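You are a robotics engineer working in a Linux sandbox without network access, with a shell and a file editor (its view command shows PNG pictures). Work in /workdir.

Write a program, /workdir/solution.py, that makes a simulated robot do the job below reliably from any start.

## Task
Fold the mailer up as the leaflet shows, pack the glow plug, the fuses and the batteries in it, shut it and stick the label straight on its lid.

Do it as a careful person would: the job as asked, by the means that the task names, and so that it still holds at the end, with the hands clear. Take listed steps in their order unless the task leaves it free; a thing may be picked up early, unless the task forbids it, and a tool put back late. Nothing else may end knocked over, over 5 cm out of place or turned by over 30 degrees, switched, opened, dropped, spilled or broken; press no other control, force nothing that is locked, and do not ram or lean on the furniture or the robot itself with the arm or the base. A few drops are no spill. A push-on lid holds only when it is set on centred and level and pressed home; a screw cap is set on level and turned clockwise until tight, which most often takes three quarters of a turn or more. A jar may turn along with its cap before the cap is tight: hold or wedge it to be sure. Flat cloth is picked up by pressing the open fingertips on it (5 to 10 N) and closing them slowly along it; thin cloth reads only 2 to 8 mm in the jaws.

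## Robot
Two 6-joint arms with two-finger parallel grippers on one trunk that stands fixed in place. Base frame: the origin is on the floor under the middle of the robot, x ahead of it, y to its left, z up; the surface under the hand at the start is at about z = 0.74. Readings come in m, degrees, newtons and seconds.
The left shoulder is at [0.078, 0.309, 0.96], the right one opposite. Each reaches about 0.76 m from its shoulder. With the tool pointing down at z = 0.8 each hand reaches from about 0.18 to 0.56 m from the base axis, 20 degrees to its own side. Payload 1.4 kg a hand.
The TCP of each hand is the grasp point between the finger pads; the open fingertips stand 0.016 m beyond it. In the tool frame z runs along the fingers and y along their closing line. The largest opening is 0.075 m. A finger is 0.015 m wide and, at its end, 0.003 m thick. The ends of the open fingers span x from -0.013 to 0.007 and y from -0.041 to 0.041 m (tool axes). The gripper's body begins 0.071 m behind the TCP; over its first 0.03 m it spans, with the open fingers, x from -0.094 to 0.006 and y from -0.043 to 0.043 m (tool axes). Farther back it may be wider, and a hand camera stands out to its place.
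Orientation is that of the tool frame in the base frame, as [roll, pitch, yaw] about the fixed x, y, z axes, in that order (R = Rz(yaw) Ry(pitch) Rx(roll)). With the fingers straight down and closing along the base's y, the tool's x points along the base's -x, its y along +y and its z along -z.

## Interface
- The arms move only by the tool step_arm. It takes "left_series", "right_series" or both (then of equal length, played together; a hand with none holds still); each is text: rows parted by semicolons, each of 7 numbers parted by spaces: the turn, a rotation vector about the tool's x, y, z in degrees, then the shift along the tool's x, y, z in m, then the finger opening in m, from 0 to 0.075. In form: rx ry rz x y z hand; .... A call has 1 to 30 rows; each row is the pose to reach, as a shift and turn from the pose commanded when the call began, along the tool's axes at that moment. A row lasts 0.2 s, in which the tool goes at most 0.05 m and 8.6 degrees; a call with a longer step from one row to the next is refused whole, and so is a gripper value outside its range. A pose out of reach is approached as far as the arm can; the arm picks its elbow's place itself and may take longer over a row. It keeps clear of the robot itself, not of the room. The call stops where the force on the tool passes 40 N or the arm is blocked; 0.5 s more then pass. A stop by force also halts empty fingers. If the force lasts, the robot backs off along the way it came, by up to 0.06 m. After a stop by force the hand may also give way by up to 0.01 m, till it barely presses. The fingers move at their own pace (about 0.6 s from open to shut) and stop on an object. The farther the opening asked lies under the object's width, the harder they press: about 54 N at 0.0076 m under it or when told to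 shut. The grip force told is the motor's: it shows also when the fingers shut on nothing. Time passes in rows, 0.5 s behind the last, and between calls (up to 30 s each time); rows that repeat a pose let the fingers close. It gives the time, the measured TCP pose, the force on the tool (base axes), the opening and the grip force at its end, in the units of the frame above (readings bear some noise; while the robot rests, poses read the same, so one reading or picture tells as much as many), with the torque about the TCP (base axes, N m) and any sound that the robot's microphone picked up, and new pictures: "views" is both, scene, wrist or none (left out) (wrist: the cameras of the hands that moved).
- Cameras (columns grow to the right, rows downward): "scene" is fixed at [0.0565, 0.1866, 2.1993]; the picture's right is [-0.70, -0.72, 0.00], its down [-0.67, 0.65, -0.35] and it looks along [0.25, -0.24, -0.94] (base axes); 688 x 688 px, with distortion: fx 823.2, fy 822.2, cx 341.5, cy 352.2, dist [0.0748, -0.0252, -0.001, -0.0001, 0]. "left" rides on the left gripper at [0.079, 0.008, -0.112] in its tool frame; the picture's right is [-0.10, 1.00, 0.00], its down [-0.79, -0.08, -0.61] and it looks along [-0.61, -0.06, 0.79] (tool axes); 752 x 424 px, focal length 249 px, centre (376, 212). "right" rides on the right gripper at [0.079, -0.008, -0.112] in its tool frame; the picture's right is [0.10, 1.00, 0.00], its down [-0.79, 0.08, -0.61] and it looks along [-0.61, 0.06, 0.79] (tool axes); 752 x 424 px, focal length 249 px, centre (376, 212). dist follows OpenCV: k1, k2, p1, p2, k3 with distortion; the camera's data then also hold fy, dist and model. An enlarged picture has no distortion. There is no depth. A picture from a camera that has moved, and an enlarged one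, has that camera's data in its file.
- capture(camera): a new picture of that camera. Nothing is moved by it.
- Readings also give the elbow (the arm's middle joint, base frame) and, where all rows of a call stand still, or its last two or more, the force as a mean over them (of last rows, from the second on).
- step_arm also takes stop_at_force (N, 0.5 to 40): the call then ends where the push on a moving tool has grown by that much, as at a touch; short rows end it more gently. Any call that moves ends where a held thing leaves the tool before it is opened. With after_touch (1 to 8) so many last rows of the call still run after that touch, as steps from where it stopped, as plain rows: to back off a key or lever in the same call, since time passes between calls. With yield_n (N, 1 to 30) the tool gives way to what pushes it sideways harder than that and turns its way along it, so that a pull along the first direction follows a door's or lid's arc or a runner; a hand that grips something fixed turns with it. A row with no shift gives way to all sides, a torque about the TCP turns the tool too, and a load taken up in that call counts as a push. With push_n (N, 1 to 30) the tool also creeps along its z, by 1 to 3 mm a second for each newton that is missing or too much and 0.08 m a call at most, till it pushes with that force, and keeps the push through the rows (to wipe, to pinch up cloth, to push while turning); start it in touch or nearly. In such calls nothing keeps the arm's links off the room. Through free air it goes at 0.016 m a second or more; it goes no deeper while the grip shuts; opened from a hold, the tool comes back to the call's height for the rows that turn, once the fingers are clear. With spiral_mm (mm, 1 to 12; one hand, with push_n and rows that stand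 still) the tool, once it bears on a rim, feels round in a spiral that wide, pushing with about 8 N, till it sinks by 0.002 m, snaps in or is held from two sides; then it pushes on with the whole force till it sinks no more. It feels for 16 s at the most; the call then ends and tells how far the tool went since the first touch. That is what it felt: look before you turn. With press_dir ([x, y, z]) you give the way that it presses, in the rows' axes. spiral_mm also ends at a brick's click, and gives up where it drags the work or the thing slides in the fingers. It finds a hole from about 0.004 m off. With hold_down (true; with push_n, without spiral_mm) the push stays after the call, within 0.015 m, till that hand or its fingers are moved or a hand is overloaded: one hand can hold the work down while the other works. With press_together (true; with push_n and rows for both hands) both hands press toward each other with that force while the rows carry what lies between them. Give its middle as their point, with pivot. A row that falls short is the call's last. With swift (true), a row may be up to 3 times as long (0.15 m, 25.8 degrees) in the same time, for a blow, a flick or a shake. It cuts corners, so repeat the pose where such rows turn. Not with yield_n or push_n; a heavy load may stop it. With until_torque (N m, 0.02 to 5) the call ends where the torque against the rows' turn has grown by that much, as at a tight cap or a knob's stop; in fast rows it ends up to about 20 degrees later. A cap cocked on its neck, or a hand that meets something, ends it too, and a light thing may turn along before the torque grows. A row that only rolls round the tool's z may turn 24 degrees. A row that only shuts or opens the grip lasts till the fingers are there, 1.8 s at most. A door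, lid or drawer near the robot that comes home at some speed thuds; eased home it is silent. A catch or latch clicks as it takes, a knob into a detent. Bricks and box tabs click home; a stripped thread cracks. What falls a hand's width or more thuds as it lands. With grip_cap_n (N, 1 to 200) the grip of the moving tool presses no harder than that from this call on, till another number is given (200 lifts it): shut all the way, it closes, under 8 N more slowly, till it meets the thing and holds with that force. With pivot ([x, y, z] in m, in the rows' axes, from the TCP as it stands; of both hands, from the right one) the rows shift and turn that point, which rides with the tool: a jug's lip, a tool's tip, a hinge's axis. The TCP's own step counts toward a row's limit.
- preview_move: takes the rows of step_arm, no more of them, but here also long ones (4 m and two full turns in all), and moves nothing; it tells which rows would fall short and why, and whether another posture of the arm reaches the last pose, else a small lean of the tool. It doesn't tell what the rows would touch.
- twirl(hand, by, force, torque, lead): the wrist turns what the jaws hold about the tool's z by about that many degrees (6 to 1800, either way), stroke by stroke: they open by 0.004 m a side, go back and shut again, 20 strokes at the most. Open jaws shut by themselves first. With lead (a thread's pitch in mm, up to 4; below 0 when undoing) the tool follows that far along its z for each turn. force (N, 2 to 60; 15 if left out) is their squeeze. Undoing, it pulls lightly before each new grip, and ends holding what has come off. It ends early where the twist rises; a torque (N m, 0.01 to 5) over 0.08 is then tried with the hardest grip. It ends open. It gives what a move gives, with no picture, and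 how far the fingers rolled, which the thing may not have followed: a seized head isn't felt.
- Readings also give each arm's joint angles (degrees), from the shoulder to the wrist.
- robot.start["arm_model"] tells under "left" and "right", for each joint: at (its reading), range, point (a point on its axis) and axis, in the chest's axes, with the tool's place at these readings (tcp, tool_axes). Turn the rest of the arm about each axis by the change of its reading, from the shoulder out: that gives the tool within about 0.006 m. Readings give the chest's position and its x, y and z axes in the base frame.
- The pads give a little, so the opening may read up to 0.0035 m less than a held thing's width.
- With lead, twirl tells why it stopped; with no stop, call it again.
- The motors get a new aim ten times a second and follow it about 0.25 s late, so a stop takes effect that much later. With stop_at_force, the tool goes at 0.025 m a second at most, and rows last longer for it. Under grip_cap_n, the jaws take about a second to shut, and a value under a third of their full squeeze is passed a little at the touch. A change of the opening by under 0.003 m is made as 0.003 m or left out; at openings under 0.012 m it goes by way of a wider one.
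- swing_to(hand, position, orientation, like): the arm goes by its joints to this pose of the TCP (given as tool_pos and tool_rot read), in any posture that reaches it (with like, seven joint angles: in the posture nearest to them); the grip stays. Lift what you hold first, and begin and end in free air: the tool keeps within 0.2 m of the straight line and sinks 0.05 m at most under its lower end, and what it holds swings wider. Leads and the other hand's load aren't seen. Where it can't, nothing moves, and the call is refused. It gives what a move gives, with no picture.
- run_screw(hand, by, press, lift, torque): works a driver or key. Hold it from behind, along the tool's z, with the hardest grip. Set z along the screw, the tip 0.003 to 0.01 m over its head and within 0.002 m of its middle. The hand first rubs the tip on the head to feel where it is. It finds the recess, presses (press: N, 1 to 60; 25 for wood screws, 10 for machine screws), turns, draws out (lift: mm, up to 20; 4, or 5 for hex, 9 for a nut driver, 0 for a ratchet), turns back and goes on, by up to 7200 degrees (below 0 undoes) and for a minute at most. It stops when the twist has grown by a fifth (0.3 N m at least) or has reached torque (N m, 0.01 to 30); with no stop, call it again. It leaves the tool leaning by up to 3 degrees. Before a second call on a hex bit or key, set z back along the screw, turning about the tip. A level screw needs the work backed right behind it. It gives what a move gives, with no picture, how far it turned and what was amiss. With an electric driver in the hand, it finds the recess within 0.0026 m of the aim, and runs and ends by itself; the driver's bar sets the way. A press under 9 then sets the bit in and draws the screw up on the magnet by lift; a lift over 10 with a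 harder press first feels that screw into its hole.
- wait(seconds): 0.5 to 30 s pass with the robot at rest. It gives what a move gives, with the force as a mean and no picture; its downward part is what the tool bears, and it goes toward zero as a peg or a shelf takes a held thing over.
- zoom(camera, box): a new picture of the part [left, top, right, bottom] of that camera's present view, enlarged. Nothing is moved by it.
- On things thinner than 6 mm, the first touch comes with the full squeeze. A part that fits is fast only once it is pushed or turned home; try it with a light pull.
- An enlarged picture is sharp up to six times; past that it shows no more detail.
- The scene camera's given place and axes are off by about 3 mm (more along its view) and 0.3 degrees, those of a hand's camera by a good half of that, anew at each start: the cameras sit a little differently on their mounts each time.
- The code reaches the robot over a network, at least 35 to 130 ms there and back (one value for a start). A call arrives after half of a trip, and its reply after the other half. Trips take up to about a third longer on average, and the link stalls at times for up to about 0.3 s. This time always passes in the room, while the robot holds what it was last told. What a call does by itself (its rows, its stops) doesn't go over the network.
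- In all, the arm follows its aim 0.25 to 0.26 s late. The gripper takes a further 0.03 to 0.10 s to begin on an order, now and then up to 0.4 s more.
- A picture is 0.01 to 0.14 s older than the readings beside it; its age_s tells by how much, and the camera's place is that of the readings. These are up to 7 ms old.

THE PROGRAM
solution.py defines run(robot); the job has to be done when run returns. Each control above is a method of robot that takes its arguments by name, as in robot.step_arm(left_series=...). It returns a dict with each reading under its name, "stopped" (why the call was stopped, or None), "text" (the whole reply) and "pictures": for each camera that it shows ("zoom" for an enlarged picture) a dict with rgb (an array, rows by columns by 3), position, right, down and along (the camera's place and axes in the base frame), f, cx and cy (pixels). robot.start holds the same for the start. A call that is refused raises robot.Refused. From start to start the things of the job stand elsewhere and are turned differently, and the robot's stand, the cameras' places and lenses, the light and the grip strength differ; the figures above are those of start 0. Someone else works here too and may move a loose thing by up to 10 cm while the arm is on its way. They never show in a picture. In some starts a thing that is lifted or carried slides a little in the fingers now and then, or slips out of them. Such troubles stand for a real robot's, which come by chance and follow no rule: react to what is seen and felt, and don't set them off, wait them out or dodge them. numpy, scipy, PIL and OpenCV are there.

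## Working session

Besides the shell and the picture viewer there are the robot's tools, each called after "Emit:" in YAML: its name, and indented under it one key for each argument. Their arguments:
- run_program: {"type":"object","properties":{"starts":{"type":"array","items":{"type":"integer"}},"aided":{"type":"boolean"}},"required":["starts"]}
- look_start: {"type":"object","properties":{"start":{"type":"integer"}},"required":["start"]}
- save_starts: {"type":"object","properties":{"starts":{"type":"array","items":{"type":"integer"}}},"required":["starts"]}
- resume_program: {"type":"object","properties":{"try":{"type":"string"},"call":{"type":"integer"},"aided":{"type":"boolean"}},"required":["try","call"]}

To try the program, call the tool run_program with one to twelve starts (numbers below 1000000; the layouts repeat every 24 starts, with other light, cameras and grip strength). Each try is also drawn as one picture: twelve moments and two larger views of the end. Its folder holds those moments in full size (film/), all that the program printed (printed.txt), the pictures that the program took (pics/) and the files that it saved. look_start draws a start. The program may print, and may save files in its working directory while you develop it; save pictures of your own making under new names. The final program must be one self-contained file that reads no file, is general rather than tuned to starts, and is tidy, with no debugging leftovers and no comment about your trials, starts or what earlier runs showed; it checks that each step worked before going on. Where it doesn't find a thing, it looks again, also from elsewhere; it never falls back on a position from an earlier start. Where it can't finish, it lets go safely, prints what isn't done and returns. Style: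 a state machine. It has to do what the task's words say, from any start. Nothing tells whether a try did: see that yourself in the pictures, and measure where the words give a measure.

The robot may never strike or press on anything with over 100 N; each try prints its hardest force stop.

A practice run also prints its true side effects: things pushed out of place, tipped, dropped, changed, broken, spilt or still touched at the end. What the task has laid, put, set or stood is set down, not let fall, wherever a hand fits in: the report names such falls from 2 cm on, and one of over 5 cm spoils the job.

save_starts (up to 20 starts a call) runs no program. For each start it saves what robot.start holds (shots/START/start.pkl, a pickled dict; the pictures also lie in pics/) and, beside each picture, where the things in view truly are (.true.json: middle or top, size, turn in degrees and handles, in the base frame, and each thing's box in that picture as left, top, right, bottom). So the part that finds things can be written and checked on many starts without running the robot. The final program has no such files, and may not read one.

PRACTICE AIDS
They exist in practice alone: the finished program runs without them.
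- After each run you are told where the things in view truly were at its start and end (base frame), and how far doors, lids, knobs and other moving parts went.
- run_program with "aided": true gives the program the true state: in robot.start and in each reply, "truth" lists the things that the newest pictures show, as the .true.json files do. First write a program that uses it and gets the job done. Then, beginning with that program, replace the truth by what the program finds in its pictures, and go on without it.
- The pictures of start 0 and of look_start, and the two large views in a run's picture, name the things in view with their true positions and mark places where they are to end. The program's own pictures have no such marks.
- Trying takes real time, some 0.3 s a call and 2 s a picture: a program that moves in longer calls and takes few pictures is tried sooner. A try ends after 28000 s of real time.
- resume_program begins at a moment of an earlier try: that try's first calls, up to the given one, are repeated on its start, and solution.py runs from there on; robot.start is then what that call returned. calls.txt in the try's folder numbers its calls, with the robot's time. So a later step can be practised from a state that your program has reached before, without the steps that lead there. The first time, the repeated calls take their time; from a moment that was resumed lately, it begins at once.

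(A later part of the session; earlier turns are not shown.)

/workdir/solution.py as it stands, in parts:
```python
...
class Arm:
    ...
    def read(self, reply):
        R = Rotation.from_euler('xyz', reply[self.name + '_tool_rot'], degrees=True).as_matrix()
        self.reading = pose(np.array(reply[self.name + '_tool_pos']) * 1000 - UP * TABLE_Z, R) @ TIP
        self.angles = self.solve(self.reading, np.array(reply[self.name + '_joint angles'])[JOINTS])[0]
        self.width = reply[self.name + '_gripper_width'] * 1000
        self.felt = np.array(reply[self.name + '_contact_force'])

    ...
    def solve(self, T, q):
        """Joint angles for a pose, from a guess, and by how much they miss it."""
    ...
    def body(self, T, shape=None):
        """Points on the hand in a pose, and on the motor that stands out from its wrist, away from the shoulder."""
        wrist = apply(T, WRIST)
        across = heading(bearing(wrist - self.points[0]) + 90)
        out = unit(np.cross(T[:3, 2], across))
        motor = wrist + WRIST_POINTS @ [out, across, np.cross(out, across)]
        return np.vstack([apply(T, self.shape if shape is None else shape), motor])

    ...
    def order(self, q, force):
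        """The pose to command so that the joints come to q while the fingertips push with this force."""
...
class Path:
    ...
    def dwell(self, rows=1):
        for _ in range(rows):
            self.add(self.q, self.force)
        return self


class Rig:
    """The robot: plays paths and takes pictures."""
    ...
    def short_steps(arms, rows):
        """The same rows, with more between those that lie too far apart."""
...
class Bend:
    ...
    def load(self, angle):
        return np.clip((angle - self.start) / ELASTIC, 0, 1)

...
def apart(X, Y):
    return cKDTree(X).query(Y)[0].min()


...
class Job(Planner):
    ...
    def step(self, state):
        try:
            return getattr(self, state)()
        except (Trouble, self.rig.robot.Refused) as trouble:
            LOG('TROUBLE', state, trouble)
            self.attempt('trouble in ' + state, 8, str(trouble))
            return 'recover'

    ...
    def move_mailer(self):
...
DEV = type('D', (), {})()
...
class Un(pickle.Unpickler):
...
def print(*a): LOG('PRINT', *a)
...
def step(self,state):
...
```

```bash
cd /workdir; for n in 61 55 49 58; do echo "== $n"; grep -v "spot\|PRINT\|site" runs/054_start$n/log.txt | cut -c1-170 | grep -v "see[0-9]* .. ok" | head -42; done
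```

```text
== 61
  0.0   see1 s ok 418/86 d-4,-1,-0
  3.3 -- survey > lay_plan | @326,9,-101 @321,12,-100 t0 c4
  8.9 -- lay_plan | @326,9,-101 @321,12,-100 t0 c10
  8.9 drag glow plug [259.4 330.3] [310. 478.] [198, 223]
 21.8 landed [-3.5  1.3 -2.8] [ 0.1 -1.1  4.5]
 25.9 hauling lag [-11.1 -29.    0. ] l [-493.4  -95.3   10.1] aim [-462.9 -101.    19. ] F [ 3.5 -1.3  0.4] |  @321,12,-100 t0
 27.1 hauling lag [-1.   1.2  0. ] l [-461.8  -99.8   10. ] aim [-432.3 -106.7   19. ] F [-2.5  1.4 -1.7] |  @321,12,-100 t0
 27.1 dragged [315.5 480.4   9. ] 10.0
 28.9 -- move_carton | @326,9,-101 @321,12,-100 t0 c23
 28.9 drag batteries [505.9 189.8] [563. 324.] [223]
 38.7 landed [-3.4  0.3 -3.1] [ 0.1  0.1 11.9]
 42.5 hauling lag [ 2.8 -8.6  0. ] l [-360.5  170.7   14.3] aim [-352.6  175.    17.6] F [ 5.7 -3.7  9.2] |  @321,12,-100 t0
 43.7 hauling lag [ 2.4 -8.1  0. ] l [-360.1  171.2   14.2] aim [-344.7  179.4   17.6] F [ 3.2 -5.2  9.7] |  @321,12,-100 t0
 44.8 dragged [563.6 330.5   7.8] 14.0
 46.9 -- move_carton | @326,9,-101 @321,12,-100 t0 c36
 46.9 move [325.8   9.4] -100.5 -> [405.  20.] 0.0
 46.9 grip right [ 0.  35.   4.4] 0 4 4
 58.0 landed [-1.7 -0.6  2.8] [ 0.3  1.  15.7]
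 60.0 hauling lag [ 0.2  5.5 -0. ] r [-53.9  49.5   8.1] aim [-59.4  48.7   4.4] F [ 9.2 -3.2 11.4] |  @342,51,-101 t0
 61.2 hauling lag [-2.4 -0.6 -0. ] r [-60.4  51.    8.4] aim [-64.8  47.9   4.4] F [ 7.7 -2.6 10.7] |  @344,56,-101 t0
 61.2 hauled [ 353.1   67.9 -100.6] @344,56,-101 t0
 63.1 -- move_mailer | @349,56,-101 @345,56,-101 t0 c51
 63.1 move [348.6  56.2] -101.4 -> [405.  20.] 0.0
 63.1 grip left [-106.  178.    4.] -120 19 19
 70.1 hold r [ 5.4 38.8  6.7] aim [ 0.  40.   5.5] F [ 1.  -1.3  1.6] |  @345,56,-101 t0
 75.2 landed [-3.2  0.2 -2.1] [-2.6  0.1 14.7]
 83.9 hauling lag [22.6 -5.   0. ] l [-114.6 -114.4   -0.2] aim [-114.3  -91.2    4. ] F [-2.3  4.   6.8] |  @277,16,-49 t0
 85.1 hauling lag [21.7 -3.9  0. ] l [-113.8 -113.2   -0.9] aim [-113.9  -68.1    4. ] F [-2.4 -0.5 12.5] |  @277,15,-48 t0
 85.1    !hands 23 row 1/3
 86.3 swivelled [391.5   6.2   3.1] @277,15,-49 t0
 86.3    !hands 19 row 0/6
 88.2 -- move_mailer | @279,15,-49 @277,15,-49 t0 c71
 88.2 drag fuses [621.1 258. ] [541. 434.] [520]
102.0 landed [-2.1  0.9 -1.1] [ 0.   0.1 14.1]
106.5 hauling lag [ 2.8 -8.   0. ] l [-152.2  482.3   15.8] aim [-144.3  479.1   16.9] F [4.5 3.5 8.9] |  @277,15,-49 t0
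107.7 hauling lag [ 1.9 -6.5  0. ] l [-150.4  482.    15.3] aim [-136.4  475.9   16.9] F [ 0.7  0.5 11.4] |  @277,15,-49 t0
108.9 dragged [545.4 443.6   9.8] 15.5
110.8 -- move_carton | @279,15,-49 @277,15,-49 t0 c85
110.8 move [278.8  15.5] -48.8 -> [405.  20.] -0.0
110.8 grip right [ 0.  35.   4.4] 0 6 6
125.2 landed [-1.2  0.6  2.6] [-1.2 -1.  13.7]
128.1 hauling lag [-3.5 -2.5 -0. ] r [ 49.7 123.1   7.3] aim [ 49.2 118.8   4.4] F [-1.9 -7.7 10. ] |  @349,31,-48 t0
== 55
  0.0   see1 s ok 377/110 d-1,1,1
  4.3 -- survey > lay_plan | @535,45,91 @540,47,91 t0 c10
  4.3 drag batteries [457.6 327.1] [519. 412.] [132]
 14.7 landed [-0.1 -0.1 -1. ] [ 0.9  0.3 14.6]
 17.6 hauling lag [-4.3 -4.8 -0. ] l [369.8   0.8  18.2] aim [365.1   5.1  17.6] F [-5.1  6.1  9.3] |  @540,47,91 t0
 18.9 hauling lag [-5.2 -4.2 -0. ] l [369.2  -0.1  19. ] aim [360.4   9.5  17.6] F [-0.7 -3.3  8.7] |  @540,47,91 t0
 20.1 dragged [529.8 414.5   5.7] 19.2
 22.0 -- move_carton | @535,45,91 @540,47,91 t0 c21
 22.0 move [535.   45.4] 90.8 -> [405.  40.] -0.0
 22.0 grip left [ 0.  35.   4.4] 0 6 6
 34.0 landed [-1.9 -0.4 -0.3] [-2.3  0.8 11.9]
 37.0 hauling lag [-0.6 -1.9 -0. ] l [ 37.7 127.    4.9] aim [ 35.8 127.6   4.4] F [-3.2 -6.1  9.9] |  @472,80,94 t0
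 37.0 hauled [445.6  82.4  90.7] @472,80,94 t0
 38.8 -- move_mailer | @466,77,93 @472,80,94 t0 c35
 38.8 move [465.7  77.2] 93.3 -> [405.  40.] -0.0
 38.8 grip left [ 0.  35.   4.4] 0 2 2
 47.6 landed [-2.   1.5  0.1] [-1.7  1.  10.8]
 48.8 hauling lag [-6.5  4.7 -0. ] l [ 2.5 51.7  6. ] aim [ 7.6 57.8  4.4] F [-1.8 -6.  12.1] |  @461,82,94 t0
 50.0 hauling lag [ 1.5 -0.2 -0. ] l [ 7.8 59.4  6. ] aim [12.6 64.   4.4] F [-2.5 -5.6  9.2] |  @454,85,94 t0
 50.0 hauled [443.4  82.4  93.2] @454,85,94 t0
 51.9 -- move_mailer | @448,83,93 @453,85,94 t0 c50
 51.9 move [447.8  82.6] 93.2 -> [405.  40.] 0.0
 51.9 grip right [-116.   -84.     5.5] 120 16 18
 59.5 hold l [ 7.1 50.1  3.7] aim [ 0.  40.   5.5] F [1.  0.1 2.3] |  @455,84,94 t0
 64.8 landed [-0.6  1.7  0.1] [-1.3 -0.7 15.9]
 71.7 hauling lag [23.8  1.7  0. ] r [-140.1  160.3   -7.5] aim [-139.7  136.5    5.5] F [-3.3 -0.5  4.3] | ba=2 LF=-7 Lou=-12 @412,53,25 t2
 73.0 hauling lag [31.1  5.1  0. ] r [-143.1  167.8  -21.3] aim [-139.4  112.6    5.5] F [-2.9  3.3  2.3] | LF=-2 Lou=-4 @417,54,21 t0
 73.0    !hands 7 row 1/3
 74.2 swivelled [413.4  41.6   7.6] @423,58,24 t2
 74.2    !hands 5 row 0/6
 76.3 -- move_mailer | @415,59,24 @422,59,24 t0 c68
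 76.3 move [415.2  58.6] 23.5 -> [405.  40.] 0.0
 76.3 grip left [  0. 248.   4.] 90 6 6
 76.3    !hands 12 row 0/17
 85.4 hold r [-3.1 36.   5.9] aim [-0.  40.   5.5] F [0.6 1.4 2.1] |  @423,59,24 t0
 90.6 landed [-1.8  0.7 -1.7] [1.1 0.  8.6]
 93.5 hauling lag [-47.2  -1.   -0. ] l [126.5 212.5   4.5] aim [ 83.  230.7   4. ] F [-3.5 -0.1  1.2] |  @423,57,21 t0
 94.7 hauling lag [2.1 2.5 0. ] l [ 80.1 229.3   3.9] aim [ 39.5 249.    4. ] F [ 2.4 -0.6 -0.8] |  @423,57,22 t0
 94.7 swivelled [403.4  54.6   1.2] @423,57,22 t0
 96.6 -- move_mailer | @417,56,21 @423,57,22 t0 c85
 96.6 move [417.3  55.7] 21.5 -> [405.  40.] 0.0
 96.6 grip left [  0. 248.   4.] 90 6 6
== 49
  0.0   see1 s ok 481/65 d-2,-1,0
  3.3 -- survey > lay_plan | @554,130,53 @558,131,53 t0 c4
  6.8 -- lay_plan | @554,130,53 @558,131,53 t0 c7
  6.8 drag batteries [294.  349.7] [310. 522.] [212]
 19.6 landed [-4.7 -0.2 -0.1] [ 1.2 -0.6 11. ]
 23.8 hauling lag [ 0.4 -1.1 -0. ] l [173.3 436.4  17.7] aim [172.7 435.4  17.6] F [-5.9 -2.4  9.7] |  @558,131,53 t0
 23.8 dragged [312.8 530.5   9. ] 17.7
 25.7 -- move_carton | @554,130,53 @558,131,53 t0 c18
 25.7 move [553.7 130.1] 53.2 -> [405.  40.] -0.0
 25.7 grip left [ 0.  35.   4.4] 0 8 8
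 38.9 landed [ 1.3 -2.1  2.1] [-0.3 -0.3 12.1]
 42.7 hauling lag [-4.4  1.7 -0. ] l [-128.2   76.1    8.3] aim [-129.5   80.6    4.4] F [ 4.4 -2.9 13.1] |  @471,76,51 t0
 42.7 hauled [441.4  54.4  53.2] @471,76,51 t0
 44.5 -- move_mailer | @460,73,51 @470,75,51 t0 c32
 44.5 move [460.4  73.2] 50.7 -> [405.  40.] 0.0
 44.5 grip left [106. 178.   4.] 60 11 11
 52.5 hold r [-0.4 40.6  7.8] aim [-0.  40.   5.5] F [-0.4  0.6  1.6] |  @470,76,51 t0
 57.8 landed [-2.5  1.2  1.5] [ 0.2 -1.5 15. ]
 62.8 hauling lag [-27.7   6.4  -0. ] l [186.6  19.7   7.4] aim [173.9  45.2   4. ] F [-2.1  7.2  8.7] |  @512,43,19 t0
 64.0 hauling lag [-26.7   5.1  -0. ] l [186.9  21.4   8.6] aim [161.2  70.7   4. ] F [ 2.2 -3.3  4.1] |  @512,43,19 t0
 64.0    !hands 20 row 1/3
 65.2 swivelled [430.2  60.6  -2.9] @506,39,21 t0
 65.2    !hands 23 row 0/6
 67.2 -- move_mailer | @499,36,21 @506,39,21 t0 c50
 67.2 move [498.7  35.6] 21.1 -> [405.  40.] 0.0
 67.2 grip left [ 0.  35.   4.4] 30 5 5
 79.7 landed [0.3 0.2 1.8] [ 0.1 -0.9 13.8]
 82.2 hauling lag [-5.1  1.8 -0. ] l [-66.8  66.6   7.8] aim [-70.9  70.1   4.4] F [ 4.9 -2.6  9.8] |  @448,46,20 t0
 83.5 hauling lag [ 0.6  1.2 -0. ] l [-71.9  69.2   7.5] aim [-75.   73.6   4.4] F [ 5.7 -2.7  9.8] |  @444,47,20 t0
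 83.5 hauled [418.9  41.5  21.2] @444,47,20 t0
 85.3 -- move_mailer | @434,44,20 @443,47,20 t0 c65
 85.3 move [434.1  44. ] 20.2 -> [405.  40.] 0.0
 85.3 grip left [  0. 248.   4.] 90 6 6
 92.6 hold r [-4.3 40.7  7.6] aim [-0.  40.   5.5] F [-1.6 -1.   0.4] |  @444,47,20 t0
 98.1 landed [-3.6  1.3  0.3] [-1.7 -1.7 13.6]
101.0 hauling lag [-40.5  -0.5  -0. ] l [110.1 221.7   5.2] aim [ 71.9 235.2   4. ] F [-4.3  0.6  4.7] |  @466,46,11 t0
102.2 hauling lag [-11.    2.1  -0. ] l [ 81.6 229.4   6.3] aim [ 33.7 248.6   4. ] F [ 3.  -0.7  0.1] |  @462,46,13 t0
103.4 swivelled [418.1  42.6  -0.2] @461,47,13 t0
105.3 -- move_mailer | @447,40,12 @461,47,13 t0 c82
105.3 move [447.4  40. ] 11.9 -> [405.  40.] 0.0
105.3 grip left [  0. 248.   4.] 90 4 4
111.1 hold r [-7.8 35.3  5.8] aim [-0.  40.   5.5] F [ 0.3 -0.3  2.3] |  @462,48,13 t0
== 58
  0.0   see1 s ok 417/85 d1,-0,0
  3.5 -- survey > lay_plan | @532,54,132 @536,57,133 t0 c4
  3.5 drag glow plug [310.6 237. ] [310. 412.] [198]
 12.4 landed [-0.7  0.4  0.4] [-2.1 -0.5 16.2]
 16.6 hauling lag [-6.8 -9.  -0. ] l [418.7 -92.   21.8] aim [416.6 -80.9  20.6] F [-2.3  5.1  9.9] |  @536,57,133 t0
 17.8 hauling lag [-6.9 -8.1 -0. ] l [417.9 -91.4  22.1] aim [414.6 -69.7  20.6] F [-2.5 -2.   4.2] |  @536,57,133 t0
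 17.8    !shelf 6 row 1
 18.9 dragged [309.1 422.3  10. ] 22.2
 18.9    !shelf 9 row 0
 20.8 -- move_carton | @532,54,132 @536,57,133 t0 c15
 20.8 move [531.6  54.1] 132.5 -> [405. 120.] 180.0
 20.8 grip left [ 0.  35.   4.4] 0 6 6
 32.3 landed [-1.3 -1.2  2.1] [ 3.2 -1.4 15.3]
 35.2 hauling lag [-4.1  2.4 -0. ] l [103.3  72.2   6.1] aim [107.8  73.6   4.4] F [-5.2 -2.9 10.1] |  @460,100,134 t0
 35.2 hauled [438.8 104.3 131.8] @460,100,134 t0
 37.0 -- move_mailer | @457,96,133 @460,100,134 t0 c29
 37.0 move [457.3  96.2] 133.5 -> [405. 120.] 180.0
 37.0 grip left [116. -84.   4.] 30 10 10
 43.9 hold r [ 3.5 46.   5.1] aim [-0.  40.   5.5] F [-0.2  0.2  1. ] |  @460,101,134 t0
 49.0 landed [-1.4  1.1  0.8] [-0.7  1.  15.8]
 53.4 hauling lag [10.   1.5 -0. ] l [175.5  47.1   4.2] aim [169.8  38.8   4. ] F [-1.  -6.6 11.2] |  @412,90,162 t0
 54.6 hauling lag [9.2 1.7 0. ] l [174.9  46.6   3.7] aim [164.1  30.5   4. ] F [ 1.2 -3.4 16. ] |  @412,90,162 t0
 55.8 swivelled [419.8 106.8 182.5] @412,90,162 t0
 55.8    !hands 21 row 1/6
 57.9 -- move_mailer | @408,85,161 @412,90,162 t0 c47
 57.9 move [407.8  85.2] 160.6 -> [405. 120.] 180.0
 57.9 grip right [  0. 248.   4.] 0 6 6
 57.9    !hands 23 row 1/12
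 65.5 hold l [ 1.4 41.8  7.4] aim [ 0.  40.   5.5] F [ 1.4 -1.1  1.6] |  @413,89,162 t0
 70.6 landed [-4.2 -2.4 -1.2] [-1.2  0.4 12.5]
 73.5 hauling lag [-32.8   0.6   0. ] r [-100.1  226.     3.7] aim [-69.  236.2   4. ] F [3.2 1.8 2.6] |  @435,91,171 t0
 74.7 hauling lag [-11.7  -2.9  -0. ] r [-79.1 229.6   5.7] aim [-37.8 246.5   4. ] F [-3.4 -1.2 -0.6] |  @432,91,170 t0
 75.9 swivelled [393.4  83.9 180.3] @431,90,170 t0
 77.9 -- move_mailer | @422,89,170 @431,90,170 t0 c64
```

```bash
cd /workdir; cat dev/ob.py; ls runs/055_start51/obs runs/054_start51/*.pkl | head -20
```

```text
# usage: ob.py RUNDIR N  -> loads tracker k from obs/N.pkl
import sys,os,pickle,io,numpy as np
G={};exec(compile(open('/workdir/runs/%s/solution.py'%sys.argv[1]).read(),'solution.py','exec'),G);globals().update({k:v for k,v in G.items() if k!='print'})
DEV.robot=None
def load(n): return Un(open('/workdir/runs/%s/obs/%03d.pkl'%(sys.argv[1],n),'rb')).load()
if __name__=='__main__':
  for n in map(int,sys.argv[2:]):
    k,pics,live=load(n)
    for a in k.rig.arms.values():
        print(n,a.name,'true',a.true_pose()[:3,3],'aim',a.forward(a.aim)[:3,3],'q',a.angles+a.offset,'aim',a.aim,'cmd',a.command[:3,3])
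    l,r=k.rig.arms.values();print('apart',apart(l.body(l.command),r.body(r.command)),l.low,l.high)
runs/054_start51/state_51_1099_take_stock85.pkl
runs/054_start51/state_51_1336_take_stock103.pkl
runs/054_start51/state_51_1574_take_stock121.pkl
runs/054_start51/state_51_1813_take_stock139.pkl
runs/054_start51/state_51_2055_take_stock157.pkl
runs/054_start51/state_51_220_take_stock19.pkl
runs/054_start51/state_51_2299_take_stock175.pkl
runs/054_start51/state_51_2453_recover188.pkl
runs/054_start51/state_51_35_lay_plan5.pkl
runs/054_start51/state_51_465_take_stock37.pkl
runs/054_start51/state_51_621_take_stock49.pkl
runs/054_start51/state_51_862_take_stock67.pkl

runs/055_start51/obs:
010.pkl
```

```bash
cd /workdir; ls -d runs/052*; f=$(ls -d runs/052* | head -1); grep -n "def slide" -A48 $f/solution.py | head -90; for d in runs/052*; do echo == $d; grep -i "slid\|move\b\|move_mailer\|hauled\|grip " $d/log.txt | cut -c1-220 | head -12; done
```

```text
runs/052_start27
runs/052_start31
runs/052_start37
runs/052_start44
1569:    def slide(self, course, contacts, leans):
1570-        """Slides the mailer along a course of poses, with fingertips on these points of it."""
1571-        tracks = [(arm, self.pushing(arm, [apply(M, point) for M in course], leans)) for arm, point in contacts]
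1572-        if any(track is None for _, track in tracks):
1573-            raise Trouble('the mailer is out of reach')
1574-        self.rig.play(*[self.route(arm, raised(track[0], 85)) for arm, track in tracks])
1575-        self.look()
1576-        if max(gap(course[0], self.mailer.M)) > 20:
1577-            return
1578-        self.press_along(tracks, 7)
1579-        lag = np.mean([arm.true_pose()[:2, 3] - track[-1][:2, 3] for arm, track in tracks], 0)
1580-        self.mailer.place(*course[-1][:2, 3] + lag, bearing(course[-1][:3, 0]), 12, 6)
1581-        self.withdraw(100, *[arm for arm, _ in tracks])
1582-
1583-
1584-# ---------------------------------------------------------------- handling the cartons and the label
1585-
1586-LID = 60.5      # the height of the shut lid
1587-GENTLE = 12     # the grip on a carton
1588-OVERVIEW = pose([0, -25, 95], attitude(180, (180, 12), (-90, 16)))
1589-VIEWPOINTS = [(330, 330, 180), (450, 220, 170), (430, 430, 200), (330, 120, 160), (300, 440, 130)]
1590-
1591-
1592-def peeling(style):
1593-    """The poses, in the label's frame, from which a hand looks at it twice, in which it takes it, and that peel it off."""
1594-    camera, lean, tilt = style
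1595-    G = pose([0, -29, 0], attitude(camera, (0, lean), (-90, tilt)))
1596-    looks = [shifted(G, UP * up - G[:3, 2] * back) for back, up in ((60, 25), (35, 5))]
1597-    return looks + [shifted(G, v) for v in ([0, 0, 0], [0, 0, 15], [0, -8, 35], [0, -33, 60], [0, -53, 90])]
1598-
1599-
1600-def laying(style):
1601-    """The poses that lay the label on the lid, far end first."""
1602-    return [pose([10, 44 - 71 * cos(slope), LID + 1 + 71 * sin(slope)], attitude(style[0], (0, style[1]), (-90, tilt)))
1603-            for slope, tilt in ((49, 45), (35, 48), (20, 50), (4, 52))]
1604-
1605-
1606-def on_label(x, y):
1607-    return standing(attitude(180, (180, 50)), x, y, LID)
1608-
1609-
1610-BESIDE_LABEL = standing(leaning(25, 30, 1), 70, 0, LID)
1611-
1612-
1613-class Packer(Worker):
1614-    """Handles the cartons, with the left hand, and the label, with the right one. Their poses are in the base frame."""
1615-
1616-    def __init__(self, robot):
1617-        super().__init__(robot)
== runs/052_start27
  4.0 move [459.  122.1] -91.9 -> [405. 120.] 180.0
 19.0 slid r [138.5 -78.6   9. ] aim [138.6 -82.4   6.1] F [-0.1  4.4  5. ] l [-48.1 -31.3   4.9] aim [-52.5 -23.4   6.1] F [-1.4 -7.2 11.5] |  @395,90,-125 t0
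 20.9 -- move_mailer | @390,89,-126 @396,90,-126 t0 c18
 20.9 move [389.6  89.2] -125.7 -> [405. 120.] 180.0
 31.7 slid r [94.  34.4  9.7] aim [97.6 32.   6.1] F [-2.2  3.2  4.9] l [-102.9   -2.1    5.3] aim [-100.2    2.4    6.1] F [0.2 4.5 5.5] |  @384,112,-151 t0
 33.6 -- move_mailer | @378,112,-151 @383,112,-151 t0 c32
 33.6 move [378.5 112.1] -150.9 -> [405. 120.] 180.0
 42.7 slid r [ 51.5 124.6   8.2] aim [ 61.  112.8   6.1] F [3.5 1.8 6.5] l [-66.6 -39.3   5.3] aim [-76.9 -32.    6.1] F [ 7.4 -4.  14.8] |  @413,108,-165 t0
 44.4 -- move_mailer | @407,106,-166 @414,109,-166 t0 c43
 44.4 move [406.9 106.4] -166.2 -> [405. 120.] 180.0
 55.3 slid r [ 40.5 121.7   9.4] aim [ 46.6 119.7   6.1] F [-4.4  2.7  4.8] l [-26.5 -69.3   6.7] aim [-25.7 -66.8   6.1] F [-1.4  3.4  6.5] |  @410,119,-171 t0
 57.3 -- move_mailer | @404,120,-172 @409,119,-171 t0 c58
== runs/052_start31
== runs/052_start37
 14.2 slid l [-302.2 -127.2   25.5] aim [-458.6  -97.5   20.9] F [0.9 0.6 2.6] |  @321,12,-100 t0
== runs/052_start44
 16.1 slid l [ 148.3 -277.8   18.7] aim [ 145.  -271.4   21.1] F [2.1 3.  4.3] |  @430,29,169 t0
 88.3 slid l [ -65.1 -296.5    8.8] aim [ -67.1 -284.3   18.1] F [4.5 1.3 1.9] | fr=14 fl=15 @431,34,170 t0
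 96.8 slid l [ -45.3 -302.9   17.8] aim [ -44.2 -299.6   18.1] F [3.7 2.9 5.3] | fr=14 fl=15 @431,34,170 t0
143.9 slid l [ -65.2 -406.1   20.7] aim [ -64.1 -397.9   17.9] F [2.9 3.2 6.1] | fr=82 ba=74 fl=15 @431,34,170 t0
145.4 move [431.5  37.4] 169.8 -> [420.  40.] -90.0
165.7 -- move_mailer | ba=69(67) @426,35,-112 @427,28,-113 t0 c115
165.7 move [425.8  35.4] -112.0 -> [420.  40.] -90.0
185.9 -- move_mailer | @425,39,-91 @424,29,-92 t0 c128
367.5 slid r [93.6 -1.4 22.1] aim [89.6  0.3 22.9] F [ 0.2 -2.  26.7] w 8.6 | RF=90 RB=90 Rou=90 Rto=61 Rin=119 LF=91 LB=92 @452,27,-88 t0
473.5 slid l [-318.5  -30.6    7.8] aim [-315.6    5.7   18.1] F [ 0.2  4.3 -1.3] | fr=82 ba=74 Rto=37 LF=84 LB=87 @471,75,-88 t0
484.1 slid l [-313.6  -52.     8.8] aim [-313.7  -13.3   18.1] F [-0.5  2.1 -1. ] | fr=82 ba=74 Rto=37 LF=84 LB=87 @471,75,-88 t0
494.1 slid l [-310.     1.5   20.4] aim [-311.6   10.    18.1] F [1.  3.  3.2] | fr=82 ba=74 LF=84 LB=87 @471,75,-88 t0
```

```bash
cd /workdir; cat > dev/t32.py <<'E'
import sys,os,pickle,io,numpy as np
os.makedirs('/tmp/x/start51',exist_ok=True);os.chdir('/tmp/x/start51')
G={};exec(compile(open('/workdir/runs/055_start51/solution.py').read(),'solution.py','exec'),G);globals().update({k:v for k,v in G.items() if k!='print'})
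DEV.robot=None
name,w,*_=Un(open('/workdir/runs/054_start51/state_51_621_take_stock49.pkl','rb')).load();DEV.worker=w
k,_,_=Un(open('/workdir/runs/055_start51/obs/010.pkl','rb')).load()
def play(self,*paths,**o):
    n=max(len(p.rows) for p in paths);arms=[p.dwell(n-len(p.rows)).arm for p in paths]
    rows=[[(p.arm.order(*p.rows[i][:2]),p.rows[i][2]) for p in paths] for i in range(n)]
    rows=self.short_steps(arms,rows)
    for i,r in enumerate(rows):
        print(i+1,*[(a.name[0],T[:3,3],a.solve(T,a.aim)[0]) for a,(T,_) in zip(arms,r)],round(apart(arms[0].body(r[0][0]),arms[1].body(r[1][0]))))
    for a in k.rig.arms.values(): print(a.name,a.reading[:3,3],a.angles)
    sys.exit()
Rig.play=play
w.step(w.step('take_stock'))
w.move_mailer()
E
python3 dev/t32.py
```

```text
1 ('r', array([ 300.3, -202.5,  195. ]), array([ 25.9,  -6.9, 117. ,  56.4,  89.9, -22.9])) ('l', array([413.4,  82.1,  97.7]), array([ 31.5,  34. ,  88.1,  56.1, 103.5,  90. ])) 112
2 ('r', array([ 300.3, -202.5,  195. ]), array([ 25.9,  -6.9, 117. ,  56.4,  89.9, -22.9])) ('l', array([413.2,  82.2, 102.1]), array([ 31.5,  33.6,  87.6,  57. , 103.5,  90. ])) 110
3 ('r', array([ 300.3, -202.5,  195. ]), array([ 25.9,  -6.9, 117. ,  56.4,  89.9, -22.9])) ('l', array([406.5,  82.4,  94.4]), array([ 31.5,  32.5,  91.3,  52.8, 102.4,  83.1])) 115
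4 ('r', array([ 300.3, -202.5,  195. ]), array([ 25.9,  -6.9, 117. ,  56.4,  89.9, -22.9])) ('l', array([403.8,  80.9,  94. ]), array([ 31.5,  31.4,  93.2,  49.9, 101.2,  76.3])) 117
5 ('r', array([ 300.3, -202.5,  195. ]), array([ 25.9,  -6.9, 117. ,  56.4,  89.9, -22.9])) ('l', array([401.5,  79.9,  93.6]), array([ 31.5,  30.4,  95.1,  47. , 100. ,  69.4])) 125
6 ('r', array([ 324.6, -188.7,  197. ]), array([ 25.8,  -1.9, 112. ,  55.4,  89.2, -23.1])) ('l', array([400.6,  79.6,  93.4]), array([31.5, 29.8, 96.1, 45.6, 99.5, 66. ])) 126
7 ('r', array([ 349., -175.,  199.]), array([ 25.8,   3.1, 106.6,  54.8,  88.5, -23.3])) ('l', array([399.7,  79.3,  93.3]), array([31.4, 29.3, 97. , 44.1, 98.9, 62.6])) 133
8 ('r', array([ 385.4, -153.6,  199.1]), array([ 25.6,  11. ,  97.8,  54.4,  87.1, -23.8])) ('l', array([398.4,  79.1,  93. ]), array([31.4, 28.2, 99. , 41.2, 97.7, 55.7])) 111
9 ('r', array([ 421. , -132.8,  194.6]), array([ 25.5,  18.8,  89. ,  54.1,  85.7, -24.2])) ('l', array([397.6,  79.1,  92.8]), array([ 31.4,  27.1, 100.9,  38.3,  96.6,  48.8])) 81
10 ('r', array([ 455.1, -112.9,  185.7]), array([ 25.4,  26.6,  80.3,  53.7,  84.3, -24.7])) ('l', array([397.4,  79.5,  92.7]), array([ 31.4,  26. , 102.8,  35.3,  95.5,  42. ])) 63
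11 ('r', array([487.1, -94. , 172.6]), array([ 25.3,  34.4,  71.5,  53.4,  82.9, -25.1])) ('l', array([397.7,  80. ,  92.7]), array([ 31.4,  24.9, 104.7,  32.4,  94.3,  35.2])) 62
12 ('r', array([516.6, -76.6, 155.7]), array([ 25.2,  42.3,  62.8,  53.1,  81.5, -25.6])) ('l', array([398.6,  80.7,  92.8]), array([ 31.4,  23.8, 106.6,  29.5,  93.2,  28.3])) 74
13 ('r', array([543.1, -60.7, 135.4]), array([ 25.1,  50.1,  54. ,  52.7,  80.1, -26. ])) ('l', array([400.1,  81.4,  93.2]), array([ 31.3,  22.8, 108.5,  26.5,  92. ,  21.5])) 89
14 ('r', array([566.1, -46.6, 112.1]), array([ 25. ,  57.9,  45.3,  52.4,  78.7, -26.5])) ('l', array([402. ,  82. ,  93.8]), array([ 31.3,  21.7, 110.4,  23.6,  90.9,  14.6])) 99
15 ('r', array([585.2, -34.3,  86.5]), array([ 24.9,  65.8,  36.5,  52. ,  77.3, -27. ])) ('l', array([404.5,  82.6,  94.7]), array([ 31.3,  20.6, 112.3,  20.7,  89.7,   7.8])) 114
16 ('r', array([585.2, -34.3,  86.5]), array([ 24.9,  65.8,  36.5,  52. ,  77.3, -27. ])) ('l', array([407.4,  83. ,  96. ]), array([ 31.3,  19.5, 114.2,  17.7,  88.6,   0.9])) 117
left [395.6  81.4  86.1] [ 31.7  25.6 105.3  31.4  94.2  30.9]
right [575.2 -75.6 148.8] [ 22.8  66.4  19.6  72.5  79.8 -33.8]
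```

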